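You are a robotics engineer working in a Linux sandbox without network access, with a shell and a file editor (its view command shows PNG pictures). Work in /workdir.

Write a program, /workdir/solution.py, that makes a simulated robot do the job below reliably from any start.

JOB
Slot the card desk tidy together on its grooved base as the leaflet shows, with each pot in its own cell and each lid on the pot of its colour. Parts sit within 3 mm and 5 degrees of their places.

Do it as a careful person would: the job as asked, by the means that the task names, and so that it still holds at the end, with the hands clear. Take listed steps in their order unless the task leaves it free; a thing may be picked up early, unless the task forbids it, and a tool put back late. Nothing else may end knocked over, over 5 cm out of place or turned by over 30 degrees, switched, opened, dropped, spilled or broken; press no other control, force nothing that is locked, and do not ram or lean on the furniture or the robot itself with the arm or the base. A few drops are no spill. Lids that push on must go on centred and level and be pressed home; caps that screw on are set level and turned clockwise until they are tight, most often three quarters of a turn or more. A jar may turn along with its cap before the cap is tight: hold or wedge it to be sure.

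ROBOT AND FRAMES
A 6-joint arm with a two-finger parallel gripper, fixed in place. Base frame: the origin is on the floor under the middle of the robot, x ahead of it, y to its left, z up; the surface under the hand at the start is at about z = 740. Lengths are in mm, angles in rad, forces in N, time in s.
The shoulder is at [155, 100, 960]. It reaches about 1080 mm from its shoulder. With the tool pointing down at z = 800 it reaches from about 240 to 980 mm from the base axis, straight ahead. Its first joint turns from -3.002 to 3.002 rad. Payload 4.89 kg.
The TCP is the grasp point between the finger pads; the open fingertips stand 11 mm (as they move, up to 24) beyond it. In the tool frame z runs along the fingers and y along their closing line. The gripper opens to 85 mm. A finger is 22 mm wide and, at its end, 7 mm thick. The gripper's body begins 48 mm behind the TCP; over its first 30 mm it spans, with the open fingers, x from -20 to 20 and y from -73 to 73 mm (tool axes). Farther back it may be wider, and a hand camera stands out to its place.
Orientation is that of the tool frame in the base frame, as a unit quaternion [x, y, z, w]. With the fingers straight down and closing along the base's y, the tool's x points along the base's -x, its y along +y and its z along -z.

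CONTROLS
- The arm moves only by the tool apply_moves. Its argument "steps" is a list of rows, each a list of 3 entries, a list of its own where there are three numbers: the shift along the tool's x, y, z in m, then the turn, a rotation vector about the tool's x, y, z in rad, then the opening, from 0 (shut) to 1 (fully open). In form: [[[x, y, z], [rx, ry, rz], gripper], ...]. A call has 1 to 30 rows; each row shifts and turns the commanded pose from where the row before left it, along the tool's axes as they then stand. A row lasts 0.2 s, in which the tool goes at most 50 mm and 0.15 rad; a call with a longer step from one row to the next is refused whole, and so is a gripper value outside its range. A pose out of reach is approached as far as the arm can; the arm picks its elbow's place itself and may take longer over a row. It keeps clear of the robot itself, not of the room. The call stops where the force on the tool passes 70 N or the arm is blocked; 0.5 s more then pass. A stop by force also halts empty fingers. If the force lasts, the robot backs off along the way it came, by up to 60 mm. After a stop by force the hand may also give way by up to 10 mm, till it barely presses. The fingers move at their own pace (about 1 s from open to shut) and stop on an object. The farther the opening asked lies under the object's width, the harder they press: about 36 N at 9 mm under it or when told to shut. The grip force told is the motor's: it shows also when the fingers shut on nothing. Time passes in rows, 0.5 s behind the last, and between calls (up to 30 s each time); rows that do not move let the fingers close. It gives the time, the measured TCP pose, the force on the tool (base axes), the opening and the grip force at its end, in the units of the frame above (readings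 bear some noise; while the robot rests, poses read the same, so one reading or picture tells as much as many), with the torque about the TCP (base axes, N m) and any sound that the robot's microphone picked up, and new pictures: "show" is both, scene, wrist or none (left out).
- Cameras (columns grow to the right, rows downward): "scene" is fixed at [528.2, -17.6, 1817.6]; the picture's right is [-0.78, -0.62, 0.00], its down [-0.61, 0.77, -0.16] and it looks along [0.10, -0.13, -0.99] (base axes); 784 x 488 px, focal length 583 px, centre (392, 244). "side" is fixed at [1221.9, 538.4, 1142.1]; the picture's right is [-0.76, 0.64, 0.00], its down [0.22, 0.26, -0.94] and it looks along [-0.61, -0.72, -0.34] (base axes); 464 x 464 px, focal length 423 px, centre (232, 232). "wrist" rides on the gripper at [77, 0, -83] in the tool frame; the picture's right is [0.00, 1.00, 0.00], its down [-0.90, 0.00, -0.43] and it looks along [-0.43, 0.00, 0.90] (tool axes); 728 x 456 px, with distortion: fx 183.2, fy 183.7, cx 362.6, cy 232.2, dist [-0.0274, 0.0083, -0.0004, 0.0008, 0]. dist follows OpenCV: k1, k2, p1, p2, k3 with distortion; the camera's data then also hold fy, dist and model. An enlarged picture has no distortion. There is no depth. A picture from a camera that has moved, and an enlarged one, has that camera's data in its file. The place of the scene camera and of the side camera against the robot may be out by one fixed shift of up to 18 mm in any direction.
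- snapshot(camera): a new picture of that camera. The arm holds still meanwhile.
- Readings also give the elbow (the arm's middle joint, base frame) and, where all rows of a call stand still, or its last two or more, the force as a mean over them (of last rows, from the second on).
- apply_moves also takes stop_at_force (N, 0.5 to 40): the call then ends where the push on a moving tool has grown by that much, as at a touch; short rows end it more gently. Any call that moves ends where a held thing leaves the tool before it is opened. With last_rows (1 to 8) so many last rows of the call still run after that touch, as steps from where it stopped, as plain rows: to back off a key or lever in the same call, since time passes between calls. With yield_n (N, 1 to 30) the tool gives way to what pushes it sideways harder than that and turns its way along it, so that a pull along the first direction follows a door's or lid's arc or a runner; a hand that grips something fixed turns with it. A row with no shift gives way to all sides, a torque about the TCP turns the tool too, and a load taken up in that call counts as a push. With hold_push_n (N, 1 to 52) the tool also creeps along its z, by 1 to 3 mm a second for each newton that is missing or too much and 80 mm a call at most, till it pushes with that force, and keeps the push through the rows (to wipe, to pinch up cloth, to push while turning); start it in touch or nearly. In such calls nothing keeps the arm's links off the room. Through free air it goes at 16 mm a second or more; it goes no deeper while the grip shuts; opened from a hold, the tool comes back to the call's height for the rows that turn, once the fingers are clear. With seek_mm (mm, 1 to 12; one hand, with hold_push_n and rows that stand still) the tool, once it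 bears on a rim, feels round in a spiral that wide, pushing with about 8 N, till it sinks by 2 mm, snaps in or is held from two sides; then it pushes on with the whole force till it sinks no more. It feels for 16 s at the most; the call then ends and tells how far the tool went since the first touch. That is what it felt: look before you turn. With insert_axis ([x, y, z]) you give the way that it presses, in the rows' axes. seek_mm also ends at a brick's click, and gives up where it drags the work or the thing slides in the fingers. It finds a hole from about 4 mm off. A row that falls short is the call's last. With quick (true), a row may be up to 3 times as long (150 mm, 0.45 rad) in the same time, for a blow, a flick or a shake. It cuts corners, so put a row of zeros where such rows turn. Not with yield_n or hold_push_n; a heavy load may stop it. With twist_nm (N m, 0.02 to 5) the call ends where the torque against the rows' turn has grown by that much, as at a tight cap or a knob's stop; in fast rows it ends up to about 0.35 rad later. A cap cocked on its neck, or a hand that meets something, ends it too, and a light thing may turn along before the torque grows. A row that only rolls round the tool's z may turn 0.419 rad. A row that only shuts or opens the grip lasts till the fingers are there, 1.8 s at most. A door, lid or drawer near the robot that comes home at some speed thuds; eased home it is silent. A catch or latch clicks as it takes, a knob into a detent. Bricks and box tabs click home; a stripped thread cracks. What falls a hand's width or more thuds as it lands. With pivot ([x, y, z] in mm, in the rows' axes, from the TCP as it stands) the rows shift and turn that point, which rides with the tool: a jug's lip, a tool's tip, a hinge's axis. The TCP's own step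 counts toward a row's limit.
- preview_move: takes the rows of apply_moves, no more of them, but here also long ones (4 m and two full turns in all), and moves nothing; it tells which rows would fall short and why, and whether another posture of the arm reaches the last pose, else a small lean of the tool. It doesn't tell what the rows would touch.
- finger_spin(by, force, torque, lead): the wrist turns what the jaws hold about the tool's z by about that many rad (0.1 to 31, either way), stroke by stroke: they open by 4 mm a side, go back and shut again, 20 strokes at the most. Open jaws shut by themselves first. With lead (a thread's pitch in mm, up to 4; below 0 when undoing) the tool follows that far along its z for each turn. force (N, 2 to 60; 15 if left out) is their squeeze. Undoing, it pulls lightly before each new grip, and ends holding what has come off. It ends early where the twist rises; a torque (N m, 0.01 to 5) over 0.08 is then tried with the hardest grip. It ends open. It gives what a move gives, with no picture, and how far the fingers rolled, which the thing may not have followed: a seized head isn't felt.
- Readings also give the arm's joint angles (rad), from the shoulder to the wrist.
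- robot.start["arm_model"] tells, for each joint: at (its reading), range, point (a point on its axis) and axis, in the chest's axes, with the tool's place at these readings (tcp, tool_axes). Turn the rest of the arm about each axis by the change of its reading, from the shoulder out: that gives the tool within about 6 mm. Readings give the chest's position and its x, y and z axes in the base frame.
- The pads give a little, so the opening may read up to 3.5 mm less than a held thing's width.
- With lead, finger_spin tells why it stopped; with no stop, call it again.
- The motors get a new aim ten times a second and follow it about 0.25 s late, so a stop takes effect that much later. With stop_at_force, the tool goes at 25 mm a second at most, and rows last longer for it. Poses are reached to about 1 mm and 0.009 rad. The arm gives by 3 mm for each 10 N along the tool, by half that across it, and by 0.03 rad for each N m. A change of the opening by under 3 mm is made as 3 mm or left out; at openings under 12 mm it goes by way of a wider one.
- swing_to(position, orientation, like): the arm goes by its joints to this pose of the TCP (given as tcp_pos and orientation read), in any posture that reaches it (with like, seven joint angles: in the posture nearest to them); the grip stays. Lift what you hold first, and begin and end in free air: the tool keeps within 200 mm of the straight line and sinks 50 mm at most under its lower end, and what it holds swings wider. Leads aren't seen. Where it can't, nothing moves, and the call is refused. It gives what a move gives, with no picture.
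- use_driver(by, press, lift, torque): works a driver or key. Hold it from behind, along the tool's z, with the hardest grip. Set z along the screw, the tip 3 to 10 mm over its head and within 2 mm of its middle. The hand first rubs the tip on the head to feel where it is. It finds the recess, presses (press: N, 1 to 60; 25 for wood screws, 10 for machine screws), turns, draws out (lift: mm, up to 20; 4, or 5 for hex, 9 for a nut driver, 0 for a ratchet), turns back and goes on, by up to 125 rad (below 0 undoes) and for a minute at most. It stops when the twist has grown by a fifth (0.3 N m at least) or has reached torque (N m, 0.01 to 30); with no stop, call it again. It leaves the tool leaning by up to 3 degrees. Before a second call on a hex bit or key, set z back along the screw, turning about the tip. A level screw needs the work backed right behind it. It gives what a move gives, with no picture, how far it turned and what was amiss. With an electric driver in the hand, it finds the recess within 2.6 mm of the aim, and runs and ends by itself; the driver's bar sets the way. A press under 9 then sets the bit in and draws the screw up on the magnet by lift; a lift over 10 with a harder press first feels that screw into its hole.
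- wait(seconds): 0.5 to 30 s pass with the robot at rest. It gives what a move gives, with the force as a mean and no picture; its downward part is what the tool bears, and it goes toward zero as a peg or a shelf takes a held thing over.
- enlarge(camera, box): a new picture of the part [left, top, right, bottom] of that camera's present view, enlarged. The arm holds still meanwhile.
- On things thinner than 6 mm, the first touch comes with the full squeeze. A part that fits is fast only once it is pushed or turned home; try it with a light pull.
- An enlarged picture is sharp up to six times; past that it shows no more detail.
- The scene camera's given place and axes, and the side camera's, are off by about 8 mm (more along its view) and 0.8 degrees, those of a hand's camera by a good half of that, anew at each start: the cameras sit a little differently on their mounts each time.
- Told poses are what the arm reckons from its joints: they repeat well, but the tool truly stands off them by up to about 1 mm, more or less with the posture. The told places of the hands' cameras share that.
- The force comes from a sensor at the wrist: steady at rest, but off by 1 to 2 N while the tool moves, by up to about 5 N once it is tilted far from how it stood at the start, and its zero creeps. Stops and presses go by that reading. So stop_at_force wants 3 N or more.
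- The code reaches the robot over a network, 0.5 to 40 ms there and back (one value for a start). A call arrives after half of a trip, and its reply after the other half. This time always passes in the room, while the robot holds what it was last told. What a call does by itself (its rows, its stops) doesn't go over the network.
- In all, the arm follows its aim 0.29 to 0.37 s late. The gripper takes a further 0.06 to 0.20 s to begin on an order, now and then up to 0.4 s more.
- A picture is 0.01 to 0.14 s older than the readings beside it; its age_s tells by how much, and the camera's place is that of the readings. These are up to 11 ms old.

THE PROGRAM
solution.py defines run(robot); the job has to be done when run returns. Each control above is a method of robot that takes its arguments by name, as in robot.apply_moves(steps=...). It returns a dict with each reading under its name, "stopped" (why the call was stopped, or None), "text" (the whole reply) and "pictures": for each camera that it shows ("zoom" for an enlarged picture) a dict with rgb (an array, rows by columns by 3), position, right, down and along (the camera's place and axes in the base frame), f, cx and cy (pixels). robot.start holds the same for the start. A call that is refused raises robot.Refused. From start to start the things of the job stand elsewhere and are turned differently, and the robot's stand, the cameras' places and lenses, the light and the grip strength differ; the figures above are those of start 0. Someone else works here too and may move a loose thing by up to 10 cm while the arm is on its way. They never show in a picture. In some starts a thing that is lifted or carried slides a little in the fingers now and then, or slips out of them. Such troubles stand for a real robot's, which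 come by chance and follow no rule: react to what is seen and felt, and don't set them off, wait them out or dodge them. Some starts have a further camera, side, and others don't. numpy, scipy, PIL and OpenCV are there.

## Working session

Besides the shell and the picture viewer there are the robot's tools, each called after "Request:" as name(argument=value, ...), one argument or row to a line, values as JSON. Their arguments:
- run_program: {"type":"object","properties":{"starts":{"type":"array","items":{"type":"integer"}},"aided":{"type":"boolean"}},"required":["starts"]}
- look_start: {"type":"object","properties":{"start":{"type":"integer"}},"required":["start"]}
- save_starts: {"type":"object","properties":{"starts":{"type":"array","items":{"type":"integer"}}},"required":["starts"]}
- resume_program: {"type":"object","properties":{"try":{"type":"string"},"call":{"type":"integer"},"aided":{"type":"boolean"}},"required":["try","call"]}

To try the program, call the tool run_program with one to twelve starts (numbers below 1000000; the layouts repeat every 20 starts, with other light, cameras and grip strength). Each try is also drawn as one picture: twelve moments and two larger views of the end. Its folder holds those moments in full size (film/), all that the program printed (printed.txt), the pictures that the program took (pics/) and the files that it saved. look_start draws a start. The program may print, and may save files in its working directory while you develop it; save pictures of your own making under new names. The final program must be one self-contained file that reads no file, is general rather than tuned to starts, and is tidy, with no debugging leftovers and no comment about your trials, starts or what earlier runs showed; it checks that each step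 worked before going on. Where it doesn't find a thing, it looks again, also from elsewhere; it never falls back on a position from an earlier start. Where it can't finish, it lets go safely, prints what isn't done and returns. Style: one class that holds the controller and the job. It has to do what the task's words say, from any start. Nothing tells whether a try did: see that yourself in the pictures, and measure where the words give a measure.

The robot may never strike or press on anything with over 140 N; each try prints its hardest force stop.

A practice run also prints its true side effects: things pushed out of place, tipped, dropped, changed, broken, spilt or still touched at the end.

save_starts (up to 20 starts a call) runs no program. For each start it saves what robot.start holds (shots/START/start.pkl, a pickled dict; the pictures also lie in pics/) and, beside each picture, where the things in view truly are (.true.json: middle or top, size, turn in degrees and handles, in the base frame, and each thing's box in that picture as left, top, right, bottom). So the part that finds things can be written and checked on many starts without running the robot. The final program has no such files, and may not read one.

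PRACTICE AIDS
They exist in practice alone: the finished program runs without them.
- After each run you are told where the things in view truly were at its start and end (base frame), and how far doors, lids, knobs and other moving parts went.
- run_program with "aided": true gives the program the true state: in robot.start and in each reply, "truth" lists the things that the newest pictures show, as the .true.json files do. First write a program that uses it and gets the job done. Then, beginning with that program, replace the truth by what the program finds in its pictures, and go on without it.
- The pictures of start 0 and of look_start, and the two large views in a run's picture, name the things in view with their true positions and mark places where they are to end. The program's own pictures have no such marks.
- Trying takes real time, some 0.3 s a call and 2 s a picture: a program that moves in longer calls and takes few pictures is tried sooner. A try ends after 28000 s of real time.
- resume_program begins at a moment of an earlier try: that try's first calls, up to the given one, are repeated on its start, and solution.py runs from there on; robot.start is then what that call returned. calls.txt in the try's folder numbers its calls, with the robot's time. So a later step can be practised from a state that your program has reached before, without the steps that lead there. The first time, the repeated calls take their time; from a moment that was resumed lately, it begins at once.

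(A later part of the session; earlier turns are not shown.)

```bash
cd /workdir; cat dev/src/e_job.py
```

```text
from d_pictures import *


# ---------------------------------------------------------------- the job

TABLE = box(3000, 3000, (0, TABLE_Z))
LINK_RADIUS = 55.0
STANDOFF, HOVER, WIDE = 45.0, 25.0, 2000.0
TAPS = np.array([(0, 0), (0, 1), (0, -1), (0, 0), (1, 0), (-1, 0), (1, 1), (-1, -1), (1, -1), (-1, 1),
                 (0, 2), (0, -2), (2, 0), (-2, 0)])
ATTEMPTS = 12


class Setback(Exception):
    """A step did not work."""


class DeskTidy:
    """Controls the robot and builds the desk tidy."""

    def __init__(self, robot):
        self.robot, self.arm = robot, measure_arm(robot.start)
        self.mounts = {"wrist": np.eye(4), "scene": np.eye(4)}
        self.gains = {"wrist": 1.0, "scene": 1.0}
        self.base = self.rack = self.leaflet = self.held = None
        self.parts = [Record(name=name, form=form, colour=colour, place=place, pose=None, spot=None,
                             sure=False, seated=False, misses=0) for name, form, colour, place in leaflet_steps()]
        self.rng = np.random.default_rng(0)
        self.setbacks = 0
        self.opening = FULL_GAP
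        self.read(robot.start)
        self.aside = self.tool

    # ------------------------------------------------------------ moving

    def read(self, reply):
        self.tool = pose(reply["tcp_pos"], Rotation.from_quat(reply["orientation"]).as_matrix())
        self.gap = reply["finger_gap"]
        self.gripping = reply["grip_force"] > 5

    def move(self, poses, gap=None, **guard):
        """Takes the tool through the poses. Tells whether something stopped it."""
        self.opening = self.opening if gap is None else gap
        steps = [twist(inverse(A) @ B) for A, B in zip([self.tool] + poses, poses)]
        rows = [[(step[:3] / 1000).tolist(), step[3:].tolist(), self.opening / FULL_GAP] for step in steps]
        for first in range(0, len(rows), 30):
            reply = self.robot.apply_moves(steps=rows[first:first + 30], **guard)
            self.read(reply)
            if self.held and (self.gap < 0.4 * self.held.grip.width or not self.gripping):
                self.forget(self.unhand())
                raise Setback("it slipped out of the fingers")
            if reply["stopped"]:
                return True
        return False

    def go(self, goal, stride=30.0):
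        if self.move(line(self.tool, goal, stride) + [goal]):
            raise Setback("the arm was stopped on its way")

    def feel(self, goal, force, stride=4.0):
        """Goes slowly towards goal. Tells whether it met something first."""
        return self.move(line(self.tool, goal, stride), stop_at_force=force)

    def set_gap(self, gap):
        self.move([self.tool], gap)

    def load(self):
        """The boxes of what the hand holds, in the tool's frame."""
        return placed(self.held.pose, [self.held.part.form.bounds]) if self.held else []

    def travel(self, goal, gap=None):
        """Goes up, across above the things on the table, and down to goal."""
        boxes = hand_boxes(max(self.gap, gap or 0)) + self.load()
        below, leaflet = [box(3000, 3000, (0, self.ceiling()))] + self.things(), self.leaflet_boxes(15)
        margin = min(10, self.room(np.array([self.tool, goal]), boxes, leaflet).min() - 1)
        for level in range(800, 1300, 10):
            start, end = (raised(T, max(0, level - T[2, 3])) for T in (self.tool, goal))
            way = np.array([start] + swing(self.arm, start, end, 2))
            if self.room(way, boxes, below).min() > 15 and self.room(way, boxes, leaflet).min() > margin:
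                break
        else:
            raise Setback("there is no free way")
        if start[2, 3] > self.tool[2, 3] + 2:
            self.go(start)
        if self.move(swing(self.arm, self.tool, end) + [end], gap) or apart(self.tool, end)[0] > 10:
            raise Setback("the arm did not get to where it was sent")
        if end[2, 3] > goal[2, 3] + 2 and self.feel(goal, 8, 10.0):
            raise Setback("something is in the way")

    def settle(self, point, target, ways, tolerance):
        """Brings a point of the tool to target along the given ways; the arm's aim goes in coarse steps."""
        for attempt in range(8):
            miss = (target - apply(self.tool, point)) @ ways @ ways.T
            if length(miss) < tolerance + 0.05 * attempt:
                break
            self.move([shifted(self.tool, miss)] * 2)

    # ------------------------------------------------------------ what stands where

    def leaflet_boxes(self, margin=0.0):
        if self.leaflet is None:
            return []
        return [(middle, half + margin) for middle, half in placed(self.leaflet, LEAFLET_BOXES)]

    def solids(self, parts):
        return [b for part in parts if part.pose is not None for b in placed(part.pose, part.form.model.boxes)]

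    def things(self, *without, base=True, rack=True):
        """The boxes of all that is known to stand on the table."""
        return (placed(self.base, BASE.boxes) * base + placed(self.rack, RACK.boxes) * rack
                + self.solids(part for part in self.parts if not any(part is other for other in without)))

    def twins(self, part):
        """The other parts of the same colour."""
        return [other for other in self.parts if other.colour == part.colour and other is not part]

    def forget(self, part):
        part.spot, part.pose, part.sure = centre(part), None, False

    def ceiling(self):
        """The height that things may reach unknown to the robot. A lost part may stand on end or on others."""
        return 940 if any(part.spot is not None for part in self.parts) else 840

    def room(self, tools, boxes, obstacles):
        """The room round the hand and the arm at each of the tool poses."""
        links = distances(posture(self.arm, tools).links, obstacles).min((1, 2)) - LINK_RADIUS
        return np.minimum(links, clearance(tools, boxes, obstacles))

    # ------------------------------------------------------------ looking

    def look(self, middle, span, camera="wrist"):
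        """A picture, enlarged to show what lies within span of middle."""
        lens = self.robot.start["pictures"][camera]
        eye = self.tool @ CAMERA if camera == "wrist" else make_view(lens).told
        whole = Record(pose=eye @ self.mounts[camera], f=lens["f"], centre=np.array([lens["cx"], lens["cy"]]))
        size = np.array(lens["rgb"].shape[1::-1])
        share = np.clip(2 * span * lens["f"] / max(apply(inverse(whole.pose), middle)[2], 1) / size[1], 1 / 6, 1)
        corner = np.clip(project(whole, middle) - share * size / 2, 0, (1 - share) * size)
        frame = [int(edge) for edge in (*corner, *(corner + share * size))]
        picture = self.robot.enlarge(camera=camera, box=frame)["pictures"]["zoom"]
        screens = finger_boxes(self.gap) + HOUSING + (CAMERA_BOXES if camera == "scene" else [])
        return make_view(picture, self.mounts[camera], self.gains[camera],
                         placed(self.tool, screens) + self.leaflet_boxes())

    def closeup(self, point):
        """A view past the fingertips of what lies round the point."""
        x, y, z = apply(inverse(self.tool), point)
        return self.look(apply(self.tool, (np.clip(x, 10, 30), y, z)), 65)

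    def visit(self, middle, span, earlier=(), height=0.0, axis=np.zeros(3)):
        """Looks at a spot with the hand's camera: from a free side, unlike the earlier views, best along axis."""
        boxes, tools = hand_boxes(FULL_GAP) + self.load(), []
        level = max(858 + height, self.ceiling() + 18, corners(self.things())[:, 2].max() + 18)
        for yaw, pitch in product(np.radians(np.arange(0, 360, 15)), np.radians((20, 10, 0, -10, -20, -30))):
            tool = downward(yaw=yaw, pitch=pitch)
            tool = raised(tool, level - corners(placed(tool, boxes))[:, 2].min())
            eye = tool @ CAMERA
            tools.append(shifted(tool, middle - eye[:3, 3] - eye[:3, 2] * (middle[2] - eye[2, 3]) / eye[2, 2]))
        tools = np.array(tools)
        eyes, arm = tools @ CAMERA, posture(self.arm, tools)
        cost = 3 * np.abs(tools[:, 2, 0]) + 0.4 * np.abs(arm.roll - posture(self.arm, self.tool[None]).roll)
        cost += self.setbacks * self.rng.uniform(0, 0.5, len(tools)) - 12 * np.abs(eyes[:, :3, 2] @ axis)
        cost += 100 * ~(arm.reached & posture(self.arm, raised(tools, 45)).reached)
        cost += 100 * (self.room(tools, boxes, [TABLE] + self.leaflet_boxes(15)) < 15)
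        others = self.things(*(part for part in self.parts if not part.sure)) + self.leaflet_boxes()
        for offset in product((-15, 15), (-15, 15), [0]):
            cost += 2 * hidden(eyes[:, :3, 3], np.tile(middle + offset, (len(eyes), 1)), others)
        for view in earlier:
            cost += 4 * np.exp(2 * (np.einsum("nij,ij->n", eyes[:, :3, :3], view.pose[:3, :3]) - 3))
        if cost.min() >= 100:
            raise Setback("it is out of the camera's reach")
        self.travel(tools[cost.argmin()], None if self.held else FULL_GAP)
        view = self.look(middle, span)
        view.screens += placed(self.tool, self.load())
        return view

    def survey(self):
        """Finds the base, the rack and the leaflet in the scene camera's picture."""
        picture, home = self.robot.start["pictures"]["scene"], self.tool
        for turn in (0.7, -0.7, 1.2, -1.2, None):
            view = make_view(picture)
            base = scan(view, BASE.marks, cast(view, view.centre, BASE_Z), 600, np.radians(np.arange(0, 360, 3)))
            view.gains = self.gains["scene"] = white_balance(view, base.pose)
            rack, leaflet = find_rack(view, base.pose[:3, 3]), find_leaflet(view, base.pose[:3, 3])
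            if base.support > 0.45 and rack.support > 0.42 and leaflet.support > 0.3:
                self.base, self.rack, self.leaflet, self.aside = base.pose, rack.pose, leaflet.pose, self.tool
                return
            if turn is None:
                raise Setback("the base, the rack and the leaflet are not all in sight")
            self.go(raised(self.tool, max(0, 1080 - self.tool[2, 3])))
            self.move(swing(self.arm, self.tool, flat(0, 0, self.tool[2, 3] - home[2, 3], turn) @ home))
            picture = self.robot.snapshot(camera="scene")["pictures"]["scene"]

    def calibrate(self):
        """Finds how the hand's camera sits on its mount, and the base's true pose, from views all round it."""
        views, found, guess = [], [], self.base
        while len(found) < 6:
            if len(views) == 10:
                raise Setback("the base is not seen clearly")
            views.append(self.visit(guess[:3, 3], 100 if found else 150, views, height=40 * (len(views) % 2 == 0)))
            if not found:
                yaws = heading(guess) + np.radians(np.arange(-30, 31, 2))
                guess = max((scan(views[-1], BASE.marks, guess[:3, 3] + UP * dz, 130, yaws) for dz in (-12, 0, 12)),
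                            key=lambda hit: hit.support).pose
            sighting = fit(views[-1:], BASE, guess, (8, 8, 8, 0.02, 0.02, 0.03), climbs=2)
            if sighting.support > 0.55:
                found.append(sighting)
        matches = [sighting.matches[0] for sighting in found]
        guess = flat(*np.median([s.pose[:2, 3] for s in found], axis=0), BASE_Z, heading(found[0].pose))
        sigma = np.array([10, 10, 10, 0.02, 0.02, 0.02, 10, 10, 1, 0.004, 0.004, 0.05] + [0.4] * 3 * len(matches))

        def residuals(x):
            x = x * sigma
            for match, sway in zip(matches, x[12:].reshape(-1, 3)):
                match.view.pose = shifted(nudged(match.view.told, x[:6]), sway)
            return misses(matches, nudged(guess, x[6:12]))

        x = solve(residuals, np.zeros(len(sigma)), (100, 40, 15, 5, 2, 1, 1, 1))
        if np.abs(x[12:]).max() > 4 or np.median(np.abs(residuals(x))) > 0.8:
            raise Setback("the views of the base do not agree")
        base = nudged(guess, (x * sigma)[6:12])
        offset = pose((base[:3, 3] - self.base[:3, 3]) * (1, 1, 0))
        self.mounts["wrist"] = nudged(np.eye(4), (x * sigma)[:6])
        self.gains["wrist"] = white_balance(matches[0].view, base)
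        self.base = flat(*base[:3, 3], heading(base))
        self.rack, self.leaflet = offset @ self.rack, offset @ self.leaflet
        told = make_view(self.robot.start["pictures"]["scene"]).told
        self.mounts["scene"] = inverse(told) @ offset @ told

    def find_walls(self):
        """Notes which wall stands in which lane, and measures the rack."""
        for part, y in zip(sorted(self.parts[:len(LANES)], key=lambda wall: wall.form is LONG_WALL), LANES):
            part.pose, part.sure = self.rack @ flat(0, y, 0), True
        self.rack = self.follow(self.rack, RACK)

    def riders(self, frame, stand):
        """The parts on the base or the rack, and the poses that they are taken to have on it."""
        back, reach = inverse(frame), stand.boxes[0][1][:2]
        return [(part, part.place if part.seated else back @ part.pose) for part in self.parts
                if part.pose is not None and (np.abs(apply(back, centre(part))[:2]) < reach).all()]

    def track(self, views, frame, stand, *guesses):
        """The pose of the base or the rack: near frame, unless a guess is better. The parts on it go along."""
        riders, level = self.riders(frame, stand), np.array([1, 1, 0.025, 1e-4, 1e-4, 0.007])
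        model = joined([(np.eye(4), stand)] + [(T, part.form.model) for part, T in riders if part.sure])
        others = self.things(*(part for part, _ in riders if part.sure), base=stand is RACK, rack=stand is BASE)
        whole = fit(views, model, frame, level * (2 + 2 * bool(guesses)), others, 1 + bool(guesses))
        for guess in guesses:
            whole = prefer(whole, fit(views, model, guess, level * 3, others, 2), 0.05)
        if whole.support < 0.5:
            raise Setback("the base or the rack is not seen where it was")
        found = fit(views, stand, whole.pose, level * 0.7, others + placed(whole.pose, model.boxes[len(stand.boxes):]), 0)
        found = flat(*found.pose[:2, 3], frame[2, 3], heading(found.pose))
        for part, _ in riders:
            part.pose = found @ inverse(frame) @ part.pose
        return found

    def follow(self, frame, stand):
        """Looks whether the base or the rack has been moved, and gives its pose."""
        marks = joined([(np.eye(4), stand.marks)] + [(T, part.form.marks) for part, T in self.riders(frame, stand)
                                                     if part.sure and T[2, 2] > 0.99])
        views, yaws = [], heading(frame) + np.radians(np.arange(-50, 51, 2))
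        for _ in range(4):
            views.append(self.visit(frame[:3, 3], 200, views, height=50))
            with suppress(Setback):
                return self.track(views[-1:], frame, stand, scan(views[-1], marks, frame[:3, 3], 130, yaws).pose)
        raise Setback("the base or the rack is not in sight")

    def follow_stands(self, spot):
< truncated lines 270-454 >
....03 or room.min() < min(room[0], 0) - 1.5
                    or clearance(raised(end, 3)[None], [form.bounds], things)[0] < 2):
                continue
            efforts = np.max([self.effort(shifted(tools, t * shift), 0.0, part) for t in (0, 0.5, 1)], axis=0)
            cost += efforts.min() + max(self.pickings(part, shifted(end, more * way), form.grips).min()
                                        for more in (-8, 0))
            if cost < least:
                best, least = (tools[efforts.argmin()], shift, end), cost
        if best is None:
            raise Setback("there is no way to take hold of it")
        return best

    # ------------------------------------------------------------ picking up

    def pick(self, part):
        grip = self.choose_grip(part)
        part.sure = False
        if grip is None or part.misses >= 2:
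            self.slide(part)
            raise Setback("it had to be slid clear")
        self.travel(backed(part.pose @ grip.pose, STANDOFF), grip.gap)
        if not self.measure(part, [self.closeup(centre(part))]):
            raise Setback("it is no longer where it was")
        tool = part.pose @ grip.pose
        if apart(backed(tool, STANDOFF), self.tool)[0] > 8:
            raise Setback("it has shifted")
        part.sure = False
        self.go(backed(tool, STANDOFF - 5))
        try:
            self.grasp(tool, grip)
        except Setback:
            part.misses += 1
            self.set_gap(grip.gap)
            self.go(backed(self.tool, STANDOFF), 10.0)
            raise
        # The pads square the part up between them.
        askew = twist(inverse(tool) @ self.tool) * (1, 0, 1, 0, 1, grip.round)
        self.held = Record(part=part, grip=grip, pose=inverse(nudged(grip.pose, askew)), tries=0)
        part.pose, part.misses = None, 0
        self.go(raised(self.tool, 15), 5.0)
        self.draw_in()

    def slide(self, part):
        """Draws a part that offers no hold to a better spot, under the shut fingertips."""
        part.misses = 0
        tool, shift, end = self.choose_slide(part)
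        self.travel(raised(tool, STANDOFF), 0.0)
        if self.feel(raised(tool, -5), 3, 2.5):
            self.move(line(self.tool, shifted(self.tool, shift), 2.5), hold_push_n=4)
            part.pose = end
        self.go(raised(self.tool, STANDOFF), 10.0)

    def draw_in(self):
        """Takes a part that stood in front of the base up slantwise, so as not to hold it over the table's edge."""
        ahead = -apply(inverse(self.base), apply(self.tool, self.held.pose[:3, 3]))[1] - 40
        boxes, things = hand_boxes(self.gap) + self.load(), self.things() + self.leaflet_boxes(15)
        for share, sideways, rise in product((1, 0.6) * bool(ahead > 70), (0, 0.6, -0.6), (50, 90)):
            goal = shifted(self.tool, self.base[:3, :3] @ (sideways * share * ahead, share * ahead, rise))
            way = np.array(line(self.tool, goal, 8.0))
            if posture(self.arm, way).reached.all() and self.room(way, boxes, things).min() > 6:
                return self.go(goal, 15.0)

    def grasp(self, tool, grip):
        """Brings the open fingers to the tool pose and shuts them on the part."""
        if self.feel(tool, 6) and apart(self.tool, tool)[0] > 2.5:
            raise Setback("the fingers met something")
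        self.settle((0, 0, 0), tool[:3, 3], np.eye(3), 1.0)
        if grip.deeper:
            growth = fingertip(grip.width) - fingertip(grip.gap)
            self.feel(backed(tool, -grip.deeper - growth), 4, 1.0)
            self.go(backed(self.tool, growth + 0.5))
        self.set_gap(grip.squeeze)
        if not self.gripping or abs(self.gap - grip.width) > 0.6 * min(grip.width, 6):
            raise Setback("the fingers missed it")

    def hold(self):
        """The grip as the part is now taken to sit in the fingers."""
        return replaced(self.held.grip, pose=inverse(self.held.pose))

    def unhand(self):
        """Notes that the held part is on its own from here on."""
        part, part.pose, self.held = self.held.part, self.tool @ self.held.pose, None
        return part

    def release(self):
        gap = self.held.grip.gap
        self.unhand()
        self.set_gap(gap)
        self.go(backed(self.tool, STANDOFF), 10.0)
        self.go(raised(self.tool, 40))

    # ------------------------------------------------------------ putting down

    def check_hold(self, view):
        """Measures how the part sits in the fingers. A pinched wall shows the camera its edge only."""
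        held, form = self.held, self.held.part.form
        model, spin = joined([(held.pose, form.model)]), 0.06 if held.grip.round else 0.005
        if form.thin and held.grip.width == CARD:
            found = fit([view], model, self.tool, (0.1, 0.5, 0.1, 0.005, 0.0005, 0.004))
        else:
            found = prefer(fit([view], model, self.tool, (0.4, 0.5, 0.4, 0.005, 0.008, spin)),
                           fit([view], model, self.tool, (3, 0.6, 3, 0.02, 0.07, spin + 0.03), climbs=2), 0.2)
        held.pose = inverse(self.tool) @ found.pose @ held.pose

    def hover(self, goal, height):
        """Carries the part to above a goal and gives a view of both."""
        self.travel(raised(goal, height + HOVER) @ inverse(self.held.pose))
        view = self.closeup(goal[:3, 3] + UP * (height + HOVER))
        self.check_hold(view)
        view.screens += placed(self.tool @ self.held.pose, self.held.part.form.model.boxes)
        return view

    def socket(self, part, view):
        """The part's place, as the things that it goes into are seen to stand."""
        kinds = {"long wall": (), "short wall": ("long wall",), "pot": ("long wall", "short wall"), "lid": ("pot",)}
        mates = [other for other in self.parts if other.seated and other.form.kind in kinds[part.form.kind]
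                 and (part.form is not LID or other.colour == part.colour)]
        back = inverse(part.place)
        model = joined([(back @ other.place, other.form.model) for other in mates] or [(back, BASE)])
        guess = self.base @ part.place
        if part.form is LID:
            guess[:2, 3] = mates[0].pose[:2, 3]
        found = fit([view], model, guess, (2, 2, 0.5, 0.003, 0.003, 0.02), self.things(*mates, base=bool(mates)))
        if found.asked < 20:
            return guess
        if found.support < 0.4:
            raise Setback("its place is not seen clearly")
        return found.pose

    def tap(self, tool, point, ways, seat):
        """Lowers a point of the held part as far as the tool pose has it, with small side steps till it sinks in."""
        def height():
            return (apply(self.tool, point) - apply(tool, point))[2]

        highest = 0.0
        for step in TAPS:
            aim = shifted(tool, ways @ (step * seat.stride))
            self.go(raised(aim, height()), 10.0)
            if self.feel(raised(aim, seat.entry + 4), 6, 5.0):
                self.go(raised(self.tool, 4))
            self.settle(point, apply(aim, point), ways * (seat.stride > 0), 0.25 * seat.stride[1])
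            self.feel(raised(self.tool, -height() - 5), seat.press, 2.5)
            if height() < max(seat.caught, highest - 0.7 * seat.entry):
                return
            highest = max(highest, height())
            self.go(raised(self.tool, max(14, seat.entry + 6 - height())), 8.0)
        raise Setback("it does not go in")

    def push_in(self, goal):
        """Lowers a short wall, a pot or a lid straight into its place, and wiggles home what may have caught."""
        tool, form = goal @ inverse(self.held.pose), self.held.part.form
        self.tap(tool, self.held.pose[:3, 3], goal[:3, :2], form.seat)
        if form is LID or self.tool[2, 3] > tool[2, 3] + 2:
            middle, way = self.tool, unit(np.cross(tool[:3, 1], UP))
            for side in (1.5, -1.5, 0):
                self.go(raised(shifted(middle, side * way), self.tool[2, 3] - middle[2, 3] + 2))
                self.feel(raised(self.tool, tool[2, 3] - self.tool[2, 3] - 5), form.seat.press, 2.5)

    def tip_in(self, goal, butt):
        """Sets a wall into a slit with one corner first; with butt, that corner is drawn to the slit's end."""
        tool, across = goal @ inverse(self.held.pose), goal[:3, 1]
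        along = np.cross(across, UP)
        along *= np.sign(along @ (apply(tool, (20, 0, 0)) - apply(goal, self.held.part.form.bounds[0][:3, 3]))) or 1
        hull = apply(goal, self.held.part.form.hull * (1, 0, 1))
        corner = hull[(hull @ (along - UP)).argmax()]
        point, inset = apply(inverse(tool), corner), 5.0 * butt
        tilted = pose(corner - inset * along, np.cross(UP, along) * np.radians(6)) @ pose(-corner) @ tool
        self.tap(tilted, point, np.column_stack([along, across]), SLIT)
        self.go(raised(self.tool, 3))
        if butt:
            self.feel(shifted(self.tool, along * (2.5 + (corner - apply(self.tool, point)) @ along)), 3, 1.0)
        self.go(pose(apply(self.tool, point), tool[:3, :3]) @ pose(-point), 4.0)
        self.feel(raised(self.tool, -8), 6, 2.0)

    def press(self, height):
        """Presses what lies under the hand down to a height with the shut fingertips."""
        above = self.tool
        self.set_gap(0)
        self.feel(raised(above, height - 4 - corners(placed(above, finger_boxes(0)))[:, 2].min()), 12)
        self.go(above)

    def put(self, part, turn):
        """Seats the held part and looks at the result."""
        view = self.hover(self.base @ part.place @ turn, part.form.seat.entry)
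        goal = self.socket(part, view) @ turn
        self.held.tries += 1
        if part.form is LONG_WALL:
            self.tip_in(goal, butt=True)
        else:
            self.push_in(goal)
        caught = (self.tool @ self.held.pose)[2, 3] > goal[2, 3] + 3 and part.form is not LID
        self.release()
        part.pose = goal
        if caught:
            self.press(goal[2, 3] + 2 * part.form.half[2])
        view = self.look(centre(part), 95)
        with suppress(Setback):
            self.base = self.track([view], self.base, BASE)
        part.sure = self.measure(part, [view]) and self.judge(part)
        if not part.sure:
            raise Setback("it is not seen in its place")

    def park(self):
        """Sets the held part down on the rack."""
        part = self.held.part
        rest = self.choose_rest(part, self.hold(), self.placings(part, part.form.grips).min(0))[0]
        if rest is None:
            raise Setback("there is nowhere to set it down")
        view = self.hover(self.rack @ rest.pose, RAIL_HEIGHT)
        self.rack = self.track([view], self.rack, RACK)
        goal = self.rack @ rest.pose
        if rest.slotted:
            self.tip_in(goal, butt=False)
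        else:
            self.go(raised(goal, HOVER) @ inverse(self.held.pose), 10.0)
            self.feel(raised(self.tool, -HOVER - RAIL_HEIGHT), 3, 2.5)
        self.release()

    def judge(self, part):
        """Notes and tells whether a measured part is in its place."""
        middle = part.form.bounds[0]
        distance, angle = min((apart(self.base @ part.place @ turn @ middle, part.pose @ middle)
                               for turn in part.form.turns), key=lambda error: error[1])
        part.seated = distance < 2.8 and angle < (0.045 if part.form is LONG_WALL else 0.08)
        return part.seated

    # ------------------------------------------------------------ the whole job

    def persist(self, name, step):
        """Does a step until it works."""
        for self.setbacks in range(ATTEMPTS):
            try:
                return step()
            except (Setback, self.robot.Refused) as trouble:
                print(f"{name}: {trouble}")
        raise Setback(f"gave up on the {name}")

    def install(self, part):
        """Brings a part to its place from wherever it is, with new holds on the way if need be."""
        if self.setbacks and self.held:
            self.check_hold(self.closeup(apply(self.tool, self.held.pose[:3, 3])))
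            self.follow_stands(self.tool[:3, 3])
        if not self.held:
            if self.setbacks % 4 == 3:
                self.review()
                if self.next_part() is not part:
                    return
            if not part.sure:
                self.locate(part)
            if self.judge(part):
                return
            self.pick(part)
        efforts = self.placings(part, [self.hold()])
        if np.isinf(efforts.min()) or self.held.tries >= 2:
            self.park()
            raise Setback("it needs another hold")
        self.put(part, part.form.turns[efforts.argmin()])

    def covered(self, part):
        """Whether pots hide a wall, or its lid hides a pot."""
        if part.form.thin:
            return any(other.seated and other.form.kind == "pot" for other in self.parts)
        return any(twin.seated and twin.form is LID for twin in self.twins(part))

    def review(self):
        """Looks over the tidy from all sides. A part that has left its place is to be seated again."""
        self.base, views = self.follow(self.base, BASE), []
        for _ in range(4):
            views.append(self.visit(apply(self.base, (0, 0, 60)), 95, views, height=50 * bool(self.setbacks)))
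        self.base = self.track(views, self.base, BASE)
        for part in [part for part in self.parts if part.seated and not self.covered(part)]:
            part.seated = part.sure = self.measure(part, views) and self.judge(part)

    def finish(self):
        """Sets down what the hand still holds and takes the hand away."""
        with suppress(Setback, self.robot.Refused):
            if self.held:
                self.park()
        with suppress(Setback, self.robot.Refused):
            if self.held:
                self.feel(raised(self.tool, TABLE_Z - self.tool[2, 3]), 4, 5.0)
                self.release()
        with suppress(Setback, self.robot.Refused):
            if self.base is not None:
                self.travel(self.aside, FULL_GAP)

    def next_part(self):
        return next((part for part in self.parts if not part.seated), None)

    def assemble(self):
        for _ in range(2 * len(self.parts)):
            if part := self.next_part():
                self.persist(part.name, lambda: self.install(part))

    def run(self):
        try:
            self.survey()
            self.persist("base", self.calibrate)
            self.persist("rack", self.find_walls)
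            self.setbacks = 0
            self.take_stock()
            self.assemble()
            self.persist("last look", self.review)
            self.assemble()
        except (Setback, self.robot.Refused) as trouble:
            print(trouble)
        self.finish()
        missing = [part.name for part in self.parts if not part.seated]
        print("Not in place: " + ", ".join(missing) if missing else "The desk tidy is complete.")


def run(robot):
    DeskTidy(robot).run()
```

```bash
cd /workdir; sed -n 268,458p dev/src/e_job.py
```

```text
    def follow_stands(self, spot):
        """Looks whether the base or the rack has been moved, if it is near the spot."""
        if length((spot - self.base[:3, 3])[:2]) < 170:
            self.base = self.follow(self.base, BASE)
        if length((spot - self.rack[:3, 3])[:2]) < 170:
            self.rack = self.follow(self.rack, RACK)

    def measure(self, part, views):
        """Refines a part's pose with new views. Tells whether they bear it out."""
        others = self.things(part)
        found = refine(views, part.form, part.pose, others)
        part.sure = found.support > 0.45 and coverage(views, part.form, part.colour, found.pose, others, 1.0) > 0.6
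        if part.sure:
            part.pose = found.pose
        return part.sure

    def notice(self, view):
        """Measures the loose pots and lids that stand upright in a view of the hand's camera."""
        for colour in PAINTS:
            kin = [part for part in self.parts if part.colour == colour]
            loose = [part for part in kin if not part.seated]
            for outline in blobs(view, colour_mask(view, colour), 600, 12000):
                if len(shown(view, cast(view, outline, BASE_Z))) < 0.8 * len(outline):
                    continue
                if any(part.sure and outline_misfit(view, part.form, part.pose, outline) < 2 for part in kin):
                    continue
                options = [(recognise(view, part.form, colour, outline, self.things(*loose)), part) for part in loose]
                found, part = max(options, key=lambda option: option[0].merit, default=(None, None))
                if part and found.merit > 0.6 and found.pose[2, 2] > 0.85 and found.pose[2, 3] < BOARD_Z + 3:
                    if not part.sure or apart(part.pose, found.pose)[0] > 10:
                        part.pose, part.sure = found.pose, True

    def patches(self, part, view, least):
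        """The outlines of what has the part's colour in a view and is no other part, and where they lie."""
        known = self.solids(twin for twin in self.twins(part) if twin.sure)
        outlines = blobs(view, unexplained(view, part.colour, known), least, 15000)
        return [(outline, cast(view, outline.mean(0), BASE_Z + 10)) for outline in outlines]

    def sightings(self, part, view, tried):
        """The two likeliest spots, apart from those tried, where a view shows the part's colour."""
        middle = self.base[:3, 3] if part.spot is None else part.spot

        def doubt(patch):
            outline, spot = patch
            misfit = 0 if part.form.thin else match_outline(view, part.form, outline)[1][0]
            return misfit + length(spot - middle) / 300

        patches = [patch for patch in self.patches(part, view, 300) if all(length(patch[1] - s) > 50 for s in tried)]
        return [spot for _, spot in sorted(patches, key=doubt)[:2]]

    def haunts(self, part, tried):
        """Spots to look at for a part: where it was last, and where its colour shows as the hand tours the table."""
        base = self.base[:3, 3]
        if part.spot is not None:
            yield part.spot
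        yield from self.sightings(part, self.look(base, WIDE, "scene"), tried)
        for stop in (1, -1.2, 0, -2):
            with suppress(Setback):
                view = self.visit(base + stop * (self.rack[:3, 3] - base), WIDE, height=120)
                overview = self.look(base, WIDE, "scene")
                yield from self.sightings(part, overview, tried)
                yield from self.sightings(part, view, tried)

    def search(self, part, spot, guesses):
        """Looks for a part round a spot, from as many sides as it takes."""
        views, spot = [], np.array([*spot[:2], BASE_Z + 10])
        for _ in range(4):
            views.append(self.visit(spot, 130 if self.setbacks else 100, views, height=30 * bool(self.setbacks)))
            if not self.setbacks:
                self.notice(views[-1])
            near = [hint for view in views for _, hint in self.patches(part, view, 200) if length(hint - spot) < 150]
            if part.sure or len(views) == 2 and not near and length(spot - self.base[:3, 3]) > 120:
                return
            if len(views) == 1:
                spot = min(near, key=lambda hint: length(hint - spot), default=spot)
        twins = self.twins(part)
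        found = hunt(views, part.form, part.colour, spot, self.solids(twins), self.things(*twins), guesses)
        if found.merit > 0.55:
            part.pose, part.spot = found.pose, None
            if part.form.kind == "pot" and abs(part.pose[2, 2]) < 0.7:
                with suppress(Setback):
                    views.insert(0, self.visit(centre(part), 90, axis=part.pose[:3, 2]))
            part.pose, part.sure = refine(views, part.form, part.pose, self.things(part)).pose, True

    def locate(self, part):
        """Finds a part that is not known to be where it was."""
        spot = part.spot if part.pose is None else centre(part)
        if spot is not None:
            with suppress(Setback):
                self.follow_stands(spot)
        guesses, tried = [self.base @ part.place] * bool(self.setbacks), []
        if part.pose is not None:
            guesses.insert(0, part.pose)
            self.forget(part)
        for spot in self.haunts(part, tried):
            tried.append(spot)
            with suppress(Setback):
                self.search(part, spot, guesses)
            if part.sure:
                part.spot = None
                return
        raise Setback("it is not in sight")

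    def take_stock(self):
        """Finds the pots and lids, so that the hand can keep clear of them."""
        for part in self.parts:
            if not part.sure:
                with suppress(Setback):
                    self.locate(part)

    # ------------------------------------------------------------ choosing a hold

    def effort(self, tools, gaps, part):
        """How awkward it is to bring the hand to each of the tool poses and away; infinite where it can't be done."""
        obstacles = self.things(part) + [TABLE] + self.leaflet_boxes()
        room = np.where(tools[:, 2, 2] < -0.44, 25.0, 0.0)
        for back, up in ((0, 0), (STANDOFF, 0), (STANDOFF, 75), (0, 115), (15, 0), (30, 0), (0, 20), (0, 55)):
            stage = raised(backed(tools, back), up)
            room[~posture(self.arm, stage).reached] = 0
            for gap in np.unique(gaps):
                left = (room > 1) & (gaps == gap)
                room[left] = np.minimum(room[left], self.room(stage[left], hand_boxes(gap), obstacles))
        cost = np.maximum(5 - room, 0) + np.maximum(25 - clearance(tools, HOUSING, self.leaflet_boxes()), 0) / 5
        cost += 2 * (1 + tools[:, 2, 2]) + np.maximum(np.abs(posture(self.arm, tools).roll) - 2.7, 0) * 10
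        return np.where(room > 1, cost + self.setbacks * self.rng.uniform(0, 0.7, len(tools)), np.inf)

    def pickings(self, part, where, grips):
        """For each grip, the cost of taking the part from a pose."""
        tools = where @ column(grips, "pose")
        slanting = (column(grips, "deeper") > 0) & (np.abs(tools[:, 2, 1]) > 0.1)
        return np.where(slanting, np.inf, self.effort(tools, column(grips, "gap"), part) + column(grips, "cost"))

    def placings(self, part, grips):
        """For each of the part's turns and each grip, the cost of seating it."""
        return np.array([self.effort(self.base @ part.place @ turn @ column(grips, "pose"), column(grips, "gap"), part)
                         for turn in part.form.turns])

    def choose_rest(self, part, grip, seating):
        """Where to set down a part that is held by grip so as to get a better hold, and what that costs.

        seating is the cost of seating the part with each of its grips.
        """
        form = part.form
        goals = self.rack @ column(form.rests, "pose")
        cost = self.effort(goals @ grip.pose, grip.gap, part) + column(form.rests, "cost")
        cost[clearance(goals, [form.bounds], self.things(part, rack=False) + self.leaflet_boxes()) < 15] = np.inf
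        good = np.flatnonzero(seating <= seating.min() + 15)
        grips, best, least = [form.grips[k] for k in good], None, np.inf
        for rank, k in enumerate(np.argsort(cost + self.rng.uniform(0, 2, len(cost)))):
            if least <= cost[k] + rank:
                break
            total = cost[k] + min((self.pickings(part, goals[k], grips) + seating[good]).min(), 30)
            if total < least:
                best, least = form.rests[k], total
        return best, least

    def choose_grip(self, part):
        """The best grip, if any: one with which the part can be seated, or else set down for a better one."""
        grips = part.form.grips
        taking, seating = self.pickings(part, part.pose, grips), self.placings(part, grips).min(0)
        cost = taking + seating
        for rank, k in enumerate(np.argsort(taking)[:np.isfinite(taking).sum()]):
            if cost.min() < taking[k] + 12 + rank:
                break
            cost[k] = min(cost[k], taking[k] + 6 + self.choose_rest(part, grips[k], seating)[1])
        return grips[cost.argmin()] if np.isfinite(cost.min()) else None

    def floor(self, point):
        """The height at which a flat part would lie with its middle over the point."""
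        stands = ((self.base, (90, 63), BASE_Z), (self.rack, (50, 105), BOARD_Z + RAIL_HEIGHT))
        return max([TABLE_Z] + [z for T, half, z in stands if (np.abs(apply(inverse(T), point)[:2]) < half).all()])

    def choose_slide(self, part):
        """A tool pose and a level shift with which a part is slid to where it can be taken, and its pose there."""
        form, things, hub = part.form, self.things(part) + self.leaflet_boxes(15), apply(part.pose, part.form.hub)
        face = part.pose[:3, 1] * np.sign(part.pose[2, 1]) if form.thin else UP
        lying = pose(hub, unit(np.cross(face, UP)) * np.arccos(face[2])) @ pose(-hub) @ part.pose
        lying = raised(lying, -corners(placed(lying, form.model.boxes))[:, 2].min())
        tools = np.array([backed(downward(hub + 2 * UP, yaw), fingertip(0)) for yaw in np.radians(range(0, 360, 30))])
        best, least = None, np.inf
        for distance, way in product((25, 40, 60, 80, 105, 130), np.insert(COMPASS.T, 2, 0, axis=1)):
            shift = distance * way
            end = shifted(lying, shift + UP * self.floor(hub + shift))
            cost = distance / 12 - 8 * way @ face + max(-apply(inverse(self.base), hub + shift)[1] - 125, 0) / 6
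            room = clearance(np.array([part.pose] + line(part.pose, shifted(part.pose, shift), 10)), [form.bounds], things)
            if (cost + 8 >= least or way @ face < -0.03 or room.min() < min(room[0], 0) - 1.5
                    or clearance(raised(end, 3)[None], [form.bounds], things)[0] < 2):
                continue
            efforts = np.max([self.effort(shifted(tools, t * shift), 0.0, part) for t in (0, 0.5, 1)], axis=0)
            cost += efforts.min() + max(self.pickings(part, shifted(end, more * way), form.grips).min()
```

```bash
cd /workdir; cat dev/debug.py dev/resume.py dev/exp5.py dev/exp4.py dev/sh.sh; head -60 runs/028_start0/log.txt; cat runs/028_start0/calls.txt | head -30
```

```text
import pickle, time, traceback, builtins
LOGFILE = open('log.txt', 'w')
def note(*a, flush=True):
    builtins.print(*a, file=LOGFILE, flush=True)
def print(*a):
    note('!!', *a); builtins.print(f'[{Spy.calls}]', *a)
np.set_printoptions(precision=2, suppress=True, linewidth=200)
DEG = np.array([1, 1, 1, 57.3, 57.3, 57.3])
_fit = fit
LOG, VIEWS = [], {}
def fit(views, model, guess, sigma, others=(), climbs=1):
    r = _fit(views, model, guess, sigma, others, climbs)
    import sys
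    caller = sys._getframe(1).f_code.co_name
    if caller == 'refine': caller = sys._getframe(2).f_code.co_name
    if caller == 'right_way_round': caller = 'flip'
    LOG.append(dict(caller=caller, views=[(getattr(v, 'n', -1), v.pose, v.gains, v.screens) for v in views], model=model,
                    guess=guess, sigma=sigma, others=list(others), climbs=climbs, pose=r.pose, support=r.support))
    if caller not in ("recognise", "hunt", "rate"):
        note(f'      fit#{len(LOG) - 1} {caller} pic {[getattr(v, "n", -1) for v in views]} sup {r.support:.2f}/{r.asked}', twist(inverse(guess) @ r.pose) * DEG)
    return r
_recognise = recognise
def recognise(view, form, colour, outline, others):
    r = _recognise(view, form, colour, outline, others)
    note(f'      recognise pic {view.n} {colour} {form.kind} merit {r.merit:.2f} at', apply(r.pose, form.bounds[0][:3, 3]), f'tilt {np.degrees(np.arccos(r.pose[2, 2])):.0f}')
    return r

_hunt = hunt
def hunt(views, form, colour, *a):
    r = _hunt(views, form, colour, *a)
    if r.merit:
        k = max(i for i, e in enumerate(LOG) if e['pose'] is r.pose)
        note(f'      hunt#{k} pics {[v.n for v in views]} {colour} {form.kind} merit {r.merit:.2f} sup {r.support:.2f}/{r.asked} at', apply(r.pose, form.bounds[0][:3, 3]), 'up', r.pose[2, :3])
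    else: note(f'      hunt pics {[v.n for v in views]} nothing')
    return r

class Spy:
    clock = calls = 0
    def __init__(s, robot):
        s.robot, s.start, s.Refused, s.n, s.last = robot, robot.start, robot.Refused, 0, robot.start
    def __getattr__(s, name):
        def call(**k):
            s.n += 1; Spy.calls = s.n
            s.last = getattr(s.robot, name)(**k)
            s.clock = s.last.get('clock', s.clock)
            return s.last
        return call

class Debug(DeskTidy):
    goal = None
    def say(s, *a):
        note(f'[{s.robot.n} t{s.robot.clock:.0f} c{time.process_time():.0f}]', *a, flush=True)
    def move(s, poses, gap=None, **guard):
        try:
            return super().move(poses, gap, **guard)
        finally:
            r = s.robot.last
            if s.goal is not None and s.held:
                s.say('   ', {k: v for k, v in guard.items() if k != 'insert_axis'} or '', 'in goal', twist(inverse(s.goal) @ s.tool @ s.held.pose) * DEG,
                      'F', r['force'], 'gap', r['finger_gap'], (r['stopped'] or '')[:40])
            elif r['stopped']:
                s.say('    stopped', r['stopped'][:200], s.tool[:3, 3], 'F', r['force'], 'gap', r['finger_gap'])
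    def look(s, middle, span, camera='wrist'):
        v = super().look(middle, span, camera); v.n = s.robot.n; VIEWS[v.n] = (v.pose, v.gains, v.screens)
        return v
    def tip_in(s, goal, butt):
        s.goal = goal
        try: super().tip_in(goal, butt)
        finally: s.goal = None
    def push_in(s, goal):
        s.goal = goal
        try: super().push_in(goal)
        finally: s.goal = None
    def choose_grip(s, part):
        s.say('CHOOSE', part.name, 'at', centre(part), 'up', part.pose[2, :3], 'yaw', round(np.degrees(heading(part.pose))))
        g = super().choose_grip(part)
        if g is None: return g
        s.say('  grip w', g.width, g.pose[:3, 3], 'z', g.pose[:3, 2], 'x', g.pose[:3, 0], 'tilt', round(np.degrees(np.arccos(-(part.pose @ g.pose)[2, 2]))))
        return g
    def grasp(s, tool, grip):
        try: super().grasp(tool, grip)
        finally: s.say('  grasp', twist(inverse(tool) @ s.tool) * DEG, 'gap', s.gap, s.robot.last['grip_force'], 'F', s.robot.last['force'])
    def check_hold(s, view):
        before = s.held.pose
        super().check_hold(view)
        s.say('  hold change (tool axes)', twist(s.held.pose @ inverse(before)) * DEG)
    def forget(s, part):
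        super().forget(part)
        s.say('  FORGET', part.name, part.spot, s.robot.last['stopped'] or '', s.robot.last.get('sound', ''))
    def press(s, height):
        s.say('PRESS', height); f = s.feel
        def feel(*a):
            r = f(*a); s.say('   pressed to', corners(placed(s.tool, finger_boxes(0)))[:, 2].min() - height, r); return r
        s.feel = feel
        try: super().press(height)
        finally: del s.feel
    def choose_slide(s, part):
        r = super().choose_slide(part); s.say('SLIDE', r[1], 'base axes', s.base[:3, :3].T @ r[1], 'to', apply(r[2], part.form.hub)); return r
    def review(s):
        s.say('REVIEW'); super().review()
    def search(s, part, spot, guesses):
        s.say('SEARCH', part.name, spot); super().search(part, spot, guesses)
    def park(s):
        s.say('PARK')
        super().park()
    def calibrate(s):
        super().calibrate()
        s.say('mount', twist(s.mounts['wrist']) * DEG, 'base', twist(s.base) * DEG, 'gains', s.gains)
    def judge(s, part):
        r = super().judge(part)
        m = part.form.bounds[0]
        if length(centre(part) - (s.base @ part.place @ m)[:3, 3]) < 25:
            e = min((twist(inverse(s.base @ part.place @ m) @ part.pose @ t @ m) for t in part.form.turns), key=lambda e: length(e[3:]))
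            s.say('JUDGE', part.name, part.seated, e * DEG, 'base', twist(s.base)[[0, 1, 5]] * DEG[[0, 1, 5]])
        return r

JOB = Debug
def run(robot):
    t0 = time.time()
    job = JOB(Spy(robot))
    try:
        job.run()
    except Exception:
        traceback.print_exc(file=__import__('sys').stdout)
    job.say('END real', round(time.time() - t0), 'base', twist(job.base) * DEG if job.base is not None else None)
    plain = lambda x: {k: plain(v) for k, v in vars(x).items()} if isinstance(x, Record) else x
    pickle.dump(dict(log=[{k: plain(v) for k, v in e.items()} for e in LOG], views=VIEWS, mounts=job.mounts, gains=job.gains, base=job.base, rack=job.rack, leaflet=job.leaflet), open('log.pkl', 'wb'))
def restore(robot, run, start):
    now = robot.start
    robot.start = pickle.load(open(f'/workdir/shots/{start}/start.pkl', 'rb'))
    s = Debug(Spy(robot)); s.read(now)
    d = pickle.load(open(f'/workdir/runs/{run}_start{start}/log.pkl', 'rb'))
    s.mounts, s.gains, s.base, s.rack, s.leaflet = (d[k] for k in ('mounts', 'gains', 'base', 'rack', 'leaflet'))
    return s
CASES = {0: ('back long wall', (860, -179, 752)), 3: ('short wall 1', (706, 122, 747))}
def run(robot):
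    start = int(open('/workdir/dev/case.txt').read())
    s = restore(robot, '027', start); name, spot = CASES[start]
    for part, y in zip(sorted(s.parts[:7], key=lambda wall: wall.form is LONG_WALL), LANES):
        part.pose, part.sure = s.rack @ flat(0, y, 0), True
    for part in s.parts:
        if part.name == name: break
        part.pose, part.seated = s.base @ part.place, True
    part.pose, part.sure, part.spot = None, False, np.array(spot, float)
    try:
        for s.setbacks in range(1, 9):
            try: s.install(part); break
            except Setback as e: print(e)
    except Exception: traceback.print_exc(file=__import__('sys').stdout)
class Dropper(Debug):
    """Practice only: lets go of some parts on their way, to test the recovery."""
    armed = None
    KINDS = ('long wall', 'short wall', 'pot', 'lid'); P = 0.4
    def __init__(s, robot):
        super().__init__(robot)
        s.dice = np.random.default_rng(int(abs(robot.start['pictures']['scene']['position'][0]) * 1000)); s.done = set()
    def let_go(s, how):
        s.say('DROP', how, s.held.part.name, apply(s.tool @ s.held.pose, s.held.part.form.hub))
        builtins.print(f'[{Spy.calls}] (let go: {how})')
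        s.robot.apply_moves(steps=[[[0, 0, 0], [0, 0, 0], min(1, (s.gap + 14) / 85)]] * 3)
        s.move([s.tool] * 5, 0.0)
    def hover(s, goal, height):
        part = s.held.part
        if part.name not in s.done and height != RAIL_HEIGHT:
            s.done.add(part.name)
            if part.form.kind in s.KINDS and s.dice.random() < s.P:
                end = raised(goal, height + HOVER) @ inverse(s.held.pose)
                if s.dice.random() < 0.5:
                    s.travel(shifted(end, (*s.dice.normal(0, 2.5, 2), s.dice.uniform(0, 25)))); s.let_go('hover')
                else:
                    level = 857 - corners(placed(s.tool, s.load()))[:, 2].min() + s.tool[2, 3]
                    a, b = (raised(T, max(0, level + 10 - T[2, 3])) for T in (s.tool, end))
                    s.go(a); way = swing(s.arm, a, b)
                    s.move(way[:1 + int(s.dice.uniform(0, 1) * len(way))]); s.let_go('way')
        return super().hover(goal, height)
    def choose_grip(s, part):
        t = [x for x in s.robot.last.get('truth', {}).get('things', [])] if isinstance(s.robot.last.get('truth'), dict) else (s.robot.last.get('truth') or [])
        t = [x for x in t if 'centre' in x and part.form.kind.split()[-1] in x['name'] and length(np.array(x['centre']) - centre(part)) < 40]
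        if s.setbacks and t: s.say('TRUTH', [(x['name'], x['centre'], x.get('tilt')) for x in t][:2])
        return super().choose_grip(part)
JOB = Dropper
clean(){ sed 's/  */ /g; s/{.stop_at_force.: \([0-9.]*\)}/feel\1/; s/stopped in row.*/STOP/; s/\[ /[/g' | cut -c1-150; }
show(){ awk -v a="$2" -v b="$3" 'match($0,/^\[[0-9]+/){n=substr($0,2,RLENGTH-1)+0} n>=a&&n<=b' runs/$1/log.txt | clean | head -${4:-70}; }
brief(){ show $1 $2 $3 5000 | grep -E "CHOOSE|grip w|hunt|!!|FORGET|JUDGE|PARK|grasp|stopped" | head -${4:-50}; }
      fit#0 track pic [3] sup 0.93/618 [ 0.02  0.06  0.01  0.   -0.    0.02]
      fit#1 track pic [3] sup 0.93/618 [ 0.02  0.06  0.01  0.   -0.    0.02]
      fit#2 track pic [3] sup 0.93/618 [ 0.  0.  0.  0. -0.  0.]
[3 t81 c2] SEARCH back long wall [ 860. -179.  752.]
      hunt#15 pics [5, 7, 9, 11] grey long wall merit 0.93 sup 0.93/1205 at [ 859.94 -179.84  752.78] up [ 0.    0.91 -0.42]
      fit#28 search pic [5, 7, 9, 11] sup 0.93/1203 [-0.02 -0.03  0.01 -0.02  0.03  0.04]
      fit#29 search pic [5, 7, 9, 11] sup 0.93/1202 [-0.02 -0.04  0.01 -0.03  0.03  0.04]
[11 t93 c16] CHOOSE back long wall at [ 859.93 -179.84  752.75] up [ 0.    0.91 -0.42] yaw 52
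[11 t93 c25] SLIDE [ 57.96 -15.53   0.  ] base axes [-23.44  55.23   0.  ] to [ 917.89 -195.37  741.5 ]
[14 t129 c26]     stopped stopped in row 20: the force on the tool changed by as much as was asked; the commanded pose now lies on the row's line, as far along as the tool got [ 859.9 -180.   782.7] F [0.4, -0.6, 0.7] gap 0.0
!! it had to be slid clear
      fit#30 track pic [19] sup 0.94/618 [-0.08 -0.25 -0.   -0.    0.   -0.  ]
      fit#31 track pic [19] sup 0.94/618 [-0.08 -0.25  0.   -0.    0.   -0.  ]
      fit#32 track pic [19] sup 0.94/618 [-0. -0.  0.  0.  0. -0.]
[19 t140 c26]   FORGET back long wall [ 917.89 -195.37  741.5 ]  
[19 t140 c26] SEARCH back long wall [ 917.89 -195.37  741.5 ]
      hunt#47 pics [22, 24, 26, 28] grey long wall merit 0.90 sup 0.91/1098 at [ 859.98 -179.92  752.69] up [ 0.    0.91 -0.42]
      fit#59 search pic [22, 24, 26, 28] sup 0.90/1097 [ 0.    0.11  0.01  0.15 -0.    0.  ]
      fit#60 search pic [22, 24, 26, 28] sup 0.90/1097 [ 0.01  0.11  0.01  0.16 -0.    0.  ]
[28 t158 c42] CHOOSE back long wall at [ 860.   -179.93  752.72] up [ 0.    0.91 -0.42] yaw 52
[28 t158 c52] SLIDE [ 57.96 -15.53   0.  ] base axes [-23.44  55.23   0.  ] to [ 917.96 -195.46  741.5 ]
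[31 t194 c52]     stopped stopped in row 19: the force on the tool changed by as much as was asked; the commanded pose now lies on the row's line, as far along as the tool got [ 860.2 -180.   782.6] F [1.1, -1.2, 0.6] gap 0.0
!! it had to be slid clear
[33 t202 c52] REVIEW
      fit#61 track pic [36] sup 0.96/618 [ 0.12  0.35  0.01  0.    0.   -0.04]
      fit#62 track pic [36] sup 0.97/618 [ 0.12  0.36  0.01  0.    0.   -0.04]
      fit#63 track pic [36] sup 0.96/618 [0. 0. 0. 0. 0. 0.]
      fit#64 track pic [38, 40, 42, 44] sup 0.92/2310 [ 0.    0.01  0.02 -0.    0.    0.04]
      fit#65 track pic [38, 40, 42, 44] sup 0.92/2310 [ 0.  0.  0. -0.  0.  0.]
      fit#66 track pic [46] sup 0.88/618 [-0.01  0.12 -0.04 -0.    0.    0.02]
      fit#67 track pic [46] sup 0.88/618 [-0.    0.13 -0.02  0.    0.    0.02]
      fit#68 track pic [46] sup 0.88/618 [ 0. -0. -0. -0.  0. -0.]
[46 t224 c54]   FORGET back long wall [ 917.96 -195.46  741.5 ]  
[46 t224 c54] SEARCH back long wall [ 917.96 -195.46  741.5 ]
      hunt#84 pics [49, 51, 53, 55] grey long wall merit 0.91 sup 0.91/1132 at [ 860.05 -179.85  752.91] up [ 0.    0.91 -0.42]
      fit#95 search pic [49, 51, 53, 55] sup 0.91/1132 [ 0.01  0.    0.    0.01 -0.01 -0.01]
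      fit#96 search pic [49, 51, 53, 55] sup 0.91/1132 [ 0.01  0.    0.    0.01 -0.01 -0.01]
[55 t238 c68] CHOOSE back long wall at [ 860.05 -179.85  752.9 ] up [ 0.    0.91 -0.42] yaw 52
[55 t238 c77] SLIDE [ 57.96 -15.53   0.  ] base axes [-23.43  55.24   0.  ] to [ 918.01 -195.38  741.5 ]
[58 t270 c77]     stopped stopped in row 20: the force on the tool changed by as much as was asked; the commanded pose now lies on the row's line, as far along as the tool got [ 860.7 -179.5  779.9] F [0.6, -0.5, 0.6] gap 0.0
!! it had to be slid clear
      fit#97 track pic [63] sup 0.94/618 [-0.21 -0.34 -0.03  0.    0.   -0.03]
      fit#98 track pic [63] sup 0.94/618 [-0.21 -0.34 -0.02  0.    0.   -0.03]
      fit#99 track pic [63] sup 0.94/618 [-0. -0. -0.  0.  0. -0.]
[63 t281 c78]   FORGET back long wall [ 918.01 -195.38  741.5 ]  
[63 t281 c78] SEARCH back long wall [ 918.01 -195.38  741.5 ]
      hunt#113 pics [66, 68, 70, 75] grey long wall merit 0.88 sup 0.88/1222 at [ 860.1  -179.85  752.69] up [ 0.    0.91 -0.42]
      fit#126 search pic [66, 68, 70, 75] sup 0.87/1220 [-0.03 -0.18 -0.01 -0.25  0.04  0.01]
      fit#127 search pic [66, 68, 70, 75] sup 0.87/1218 [-0.03 -0.26 -0.01 -0.34  0.04  0.  ]
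[75 t304 c94] CHOOSE back long wall at [ 860.06 -179.83  752.63] up [ 0.    0.91 -0.42] yaw 52
[75 t304 c104] SLIDE [ 57.96 -15.53   0.  ] base axes [-23.46  55.22   0.  ] to [ 918.02 -195.36  741.5 ]
[78 t340 c104]     stopped stopped in row 19: the force on the tool changed by as much as was asked; the commanded pose now lies on the row's line, as far along as the tool got [ 859.9 -180.5  782.4] F [0.4, 0.1, 0.9] gap 0.0
!! it had to be slid clear
      fit#128 track pic [83] sup 0.94/618 [-0.21  0.07 -0.04  0.   -0.    0.02]
      fit#129 track pic [83] sup 0.94/618 [-0.21  0.07 -0.02  0.   -0.    0.02]
      fit#130 track pic [83] sup 0.94/618 [-0.  0. -0.  0. -0.  0.]
[83 t351 c104]   FORGET back long wall [ 918.02 -195.36  741.5 ]  
[83 t351 c104] SEARCH back long wall [ 918.02 -195.36  741.5 ]
      hunt#146 pics [86, 88, 90, 95] grey long wall merit 0.87 sup 0.87/1183 at [ 860.19 -179.86  752.6 ] up [-0.    0.91 -0.41]
      fit#157 search pic [86, 88, 90, 95] sup 0.86/1182 [-0.    0.01  0.02  0.06  0.01  0.03]
1 6.5 s apply_moves
2 6.5 s enlarge
3 10.3 s apply_moves
4 10.3 s enlarge
5 16.4 s apply_moves
6 16.4 s enlarge
7 19.7 s apply_moves
8 19.7 s enlarge
9 22.2 s apply_moves
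10 22.2 s enlarge
11 27.9 s apply_moves
12 27.9 s enlarge
13 30.4 s apply_moves
14 30.5 s enlarge
15 31.1 s enlarge
16 34.5 s apply_moves
17 34.5 s enlarge
18 34.9 s enlarge
19 36.9 s apply_moves
20 36.9 s enlarge
21 37.5 s enlarge
22 40.0 s apply_moves
23 40.0 s enlarge
24 43.9 s apply_moves
25 43.9 s enlarge
26 44.3 s enlarge
27 46.9 s apply_moves
28 46.9 s enlarge
29 47.4 s enlarge
30 50.8 s apply_moves
```

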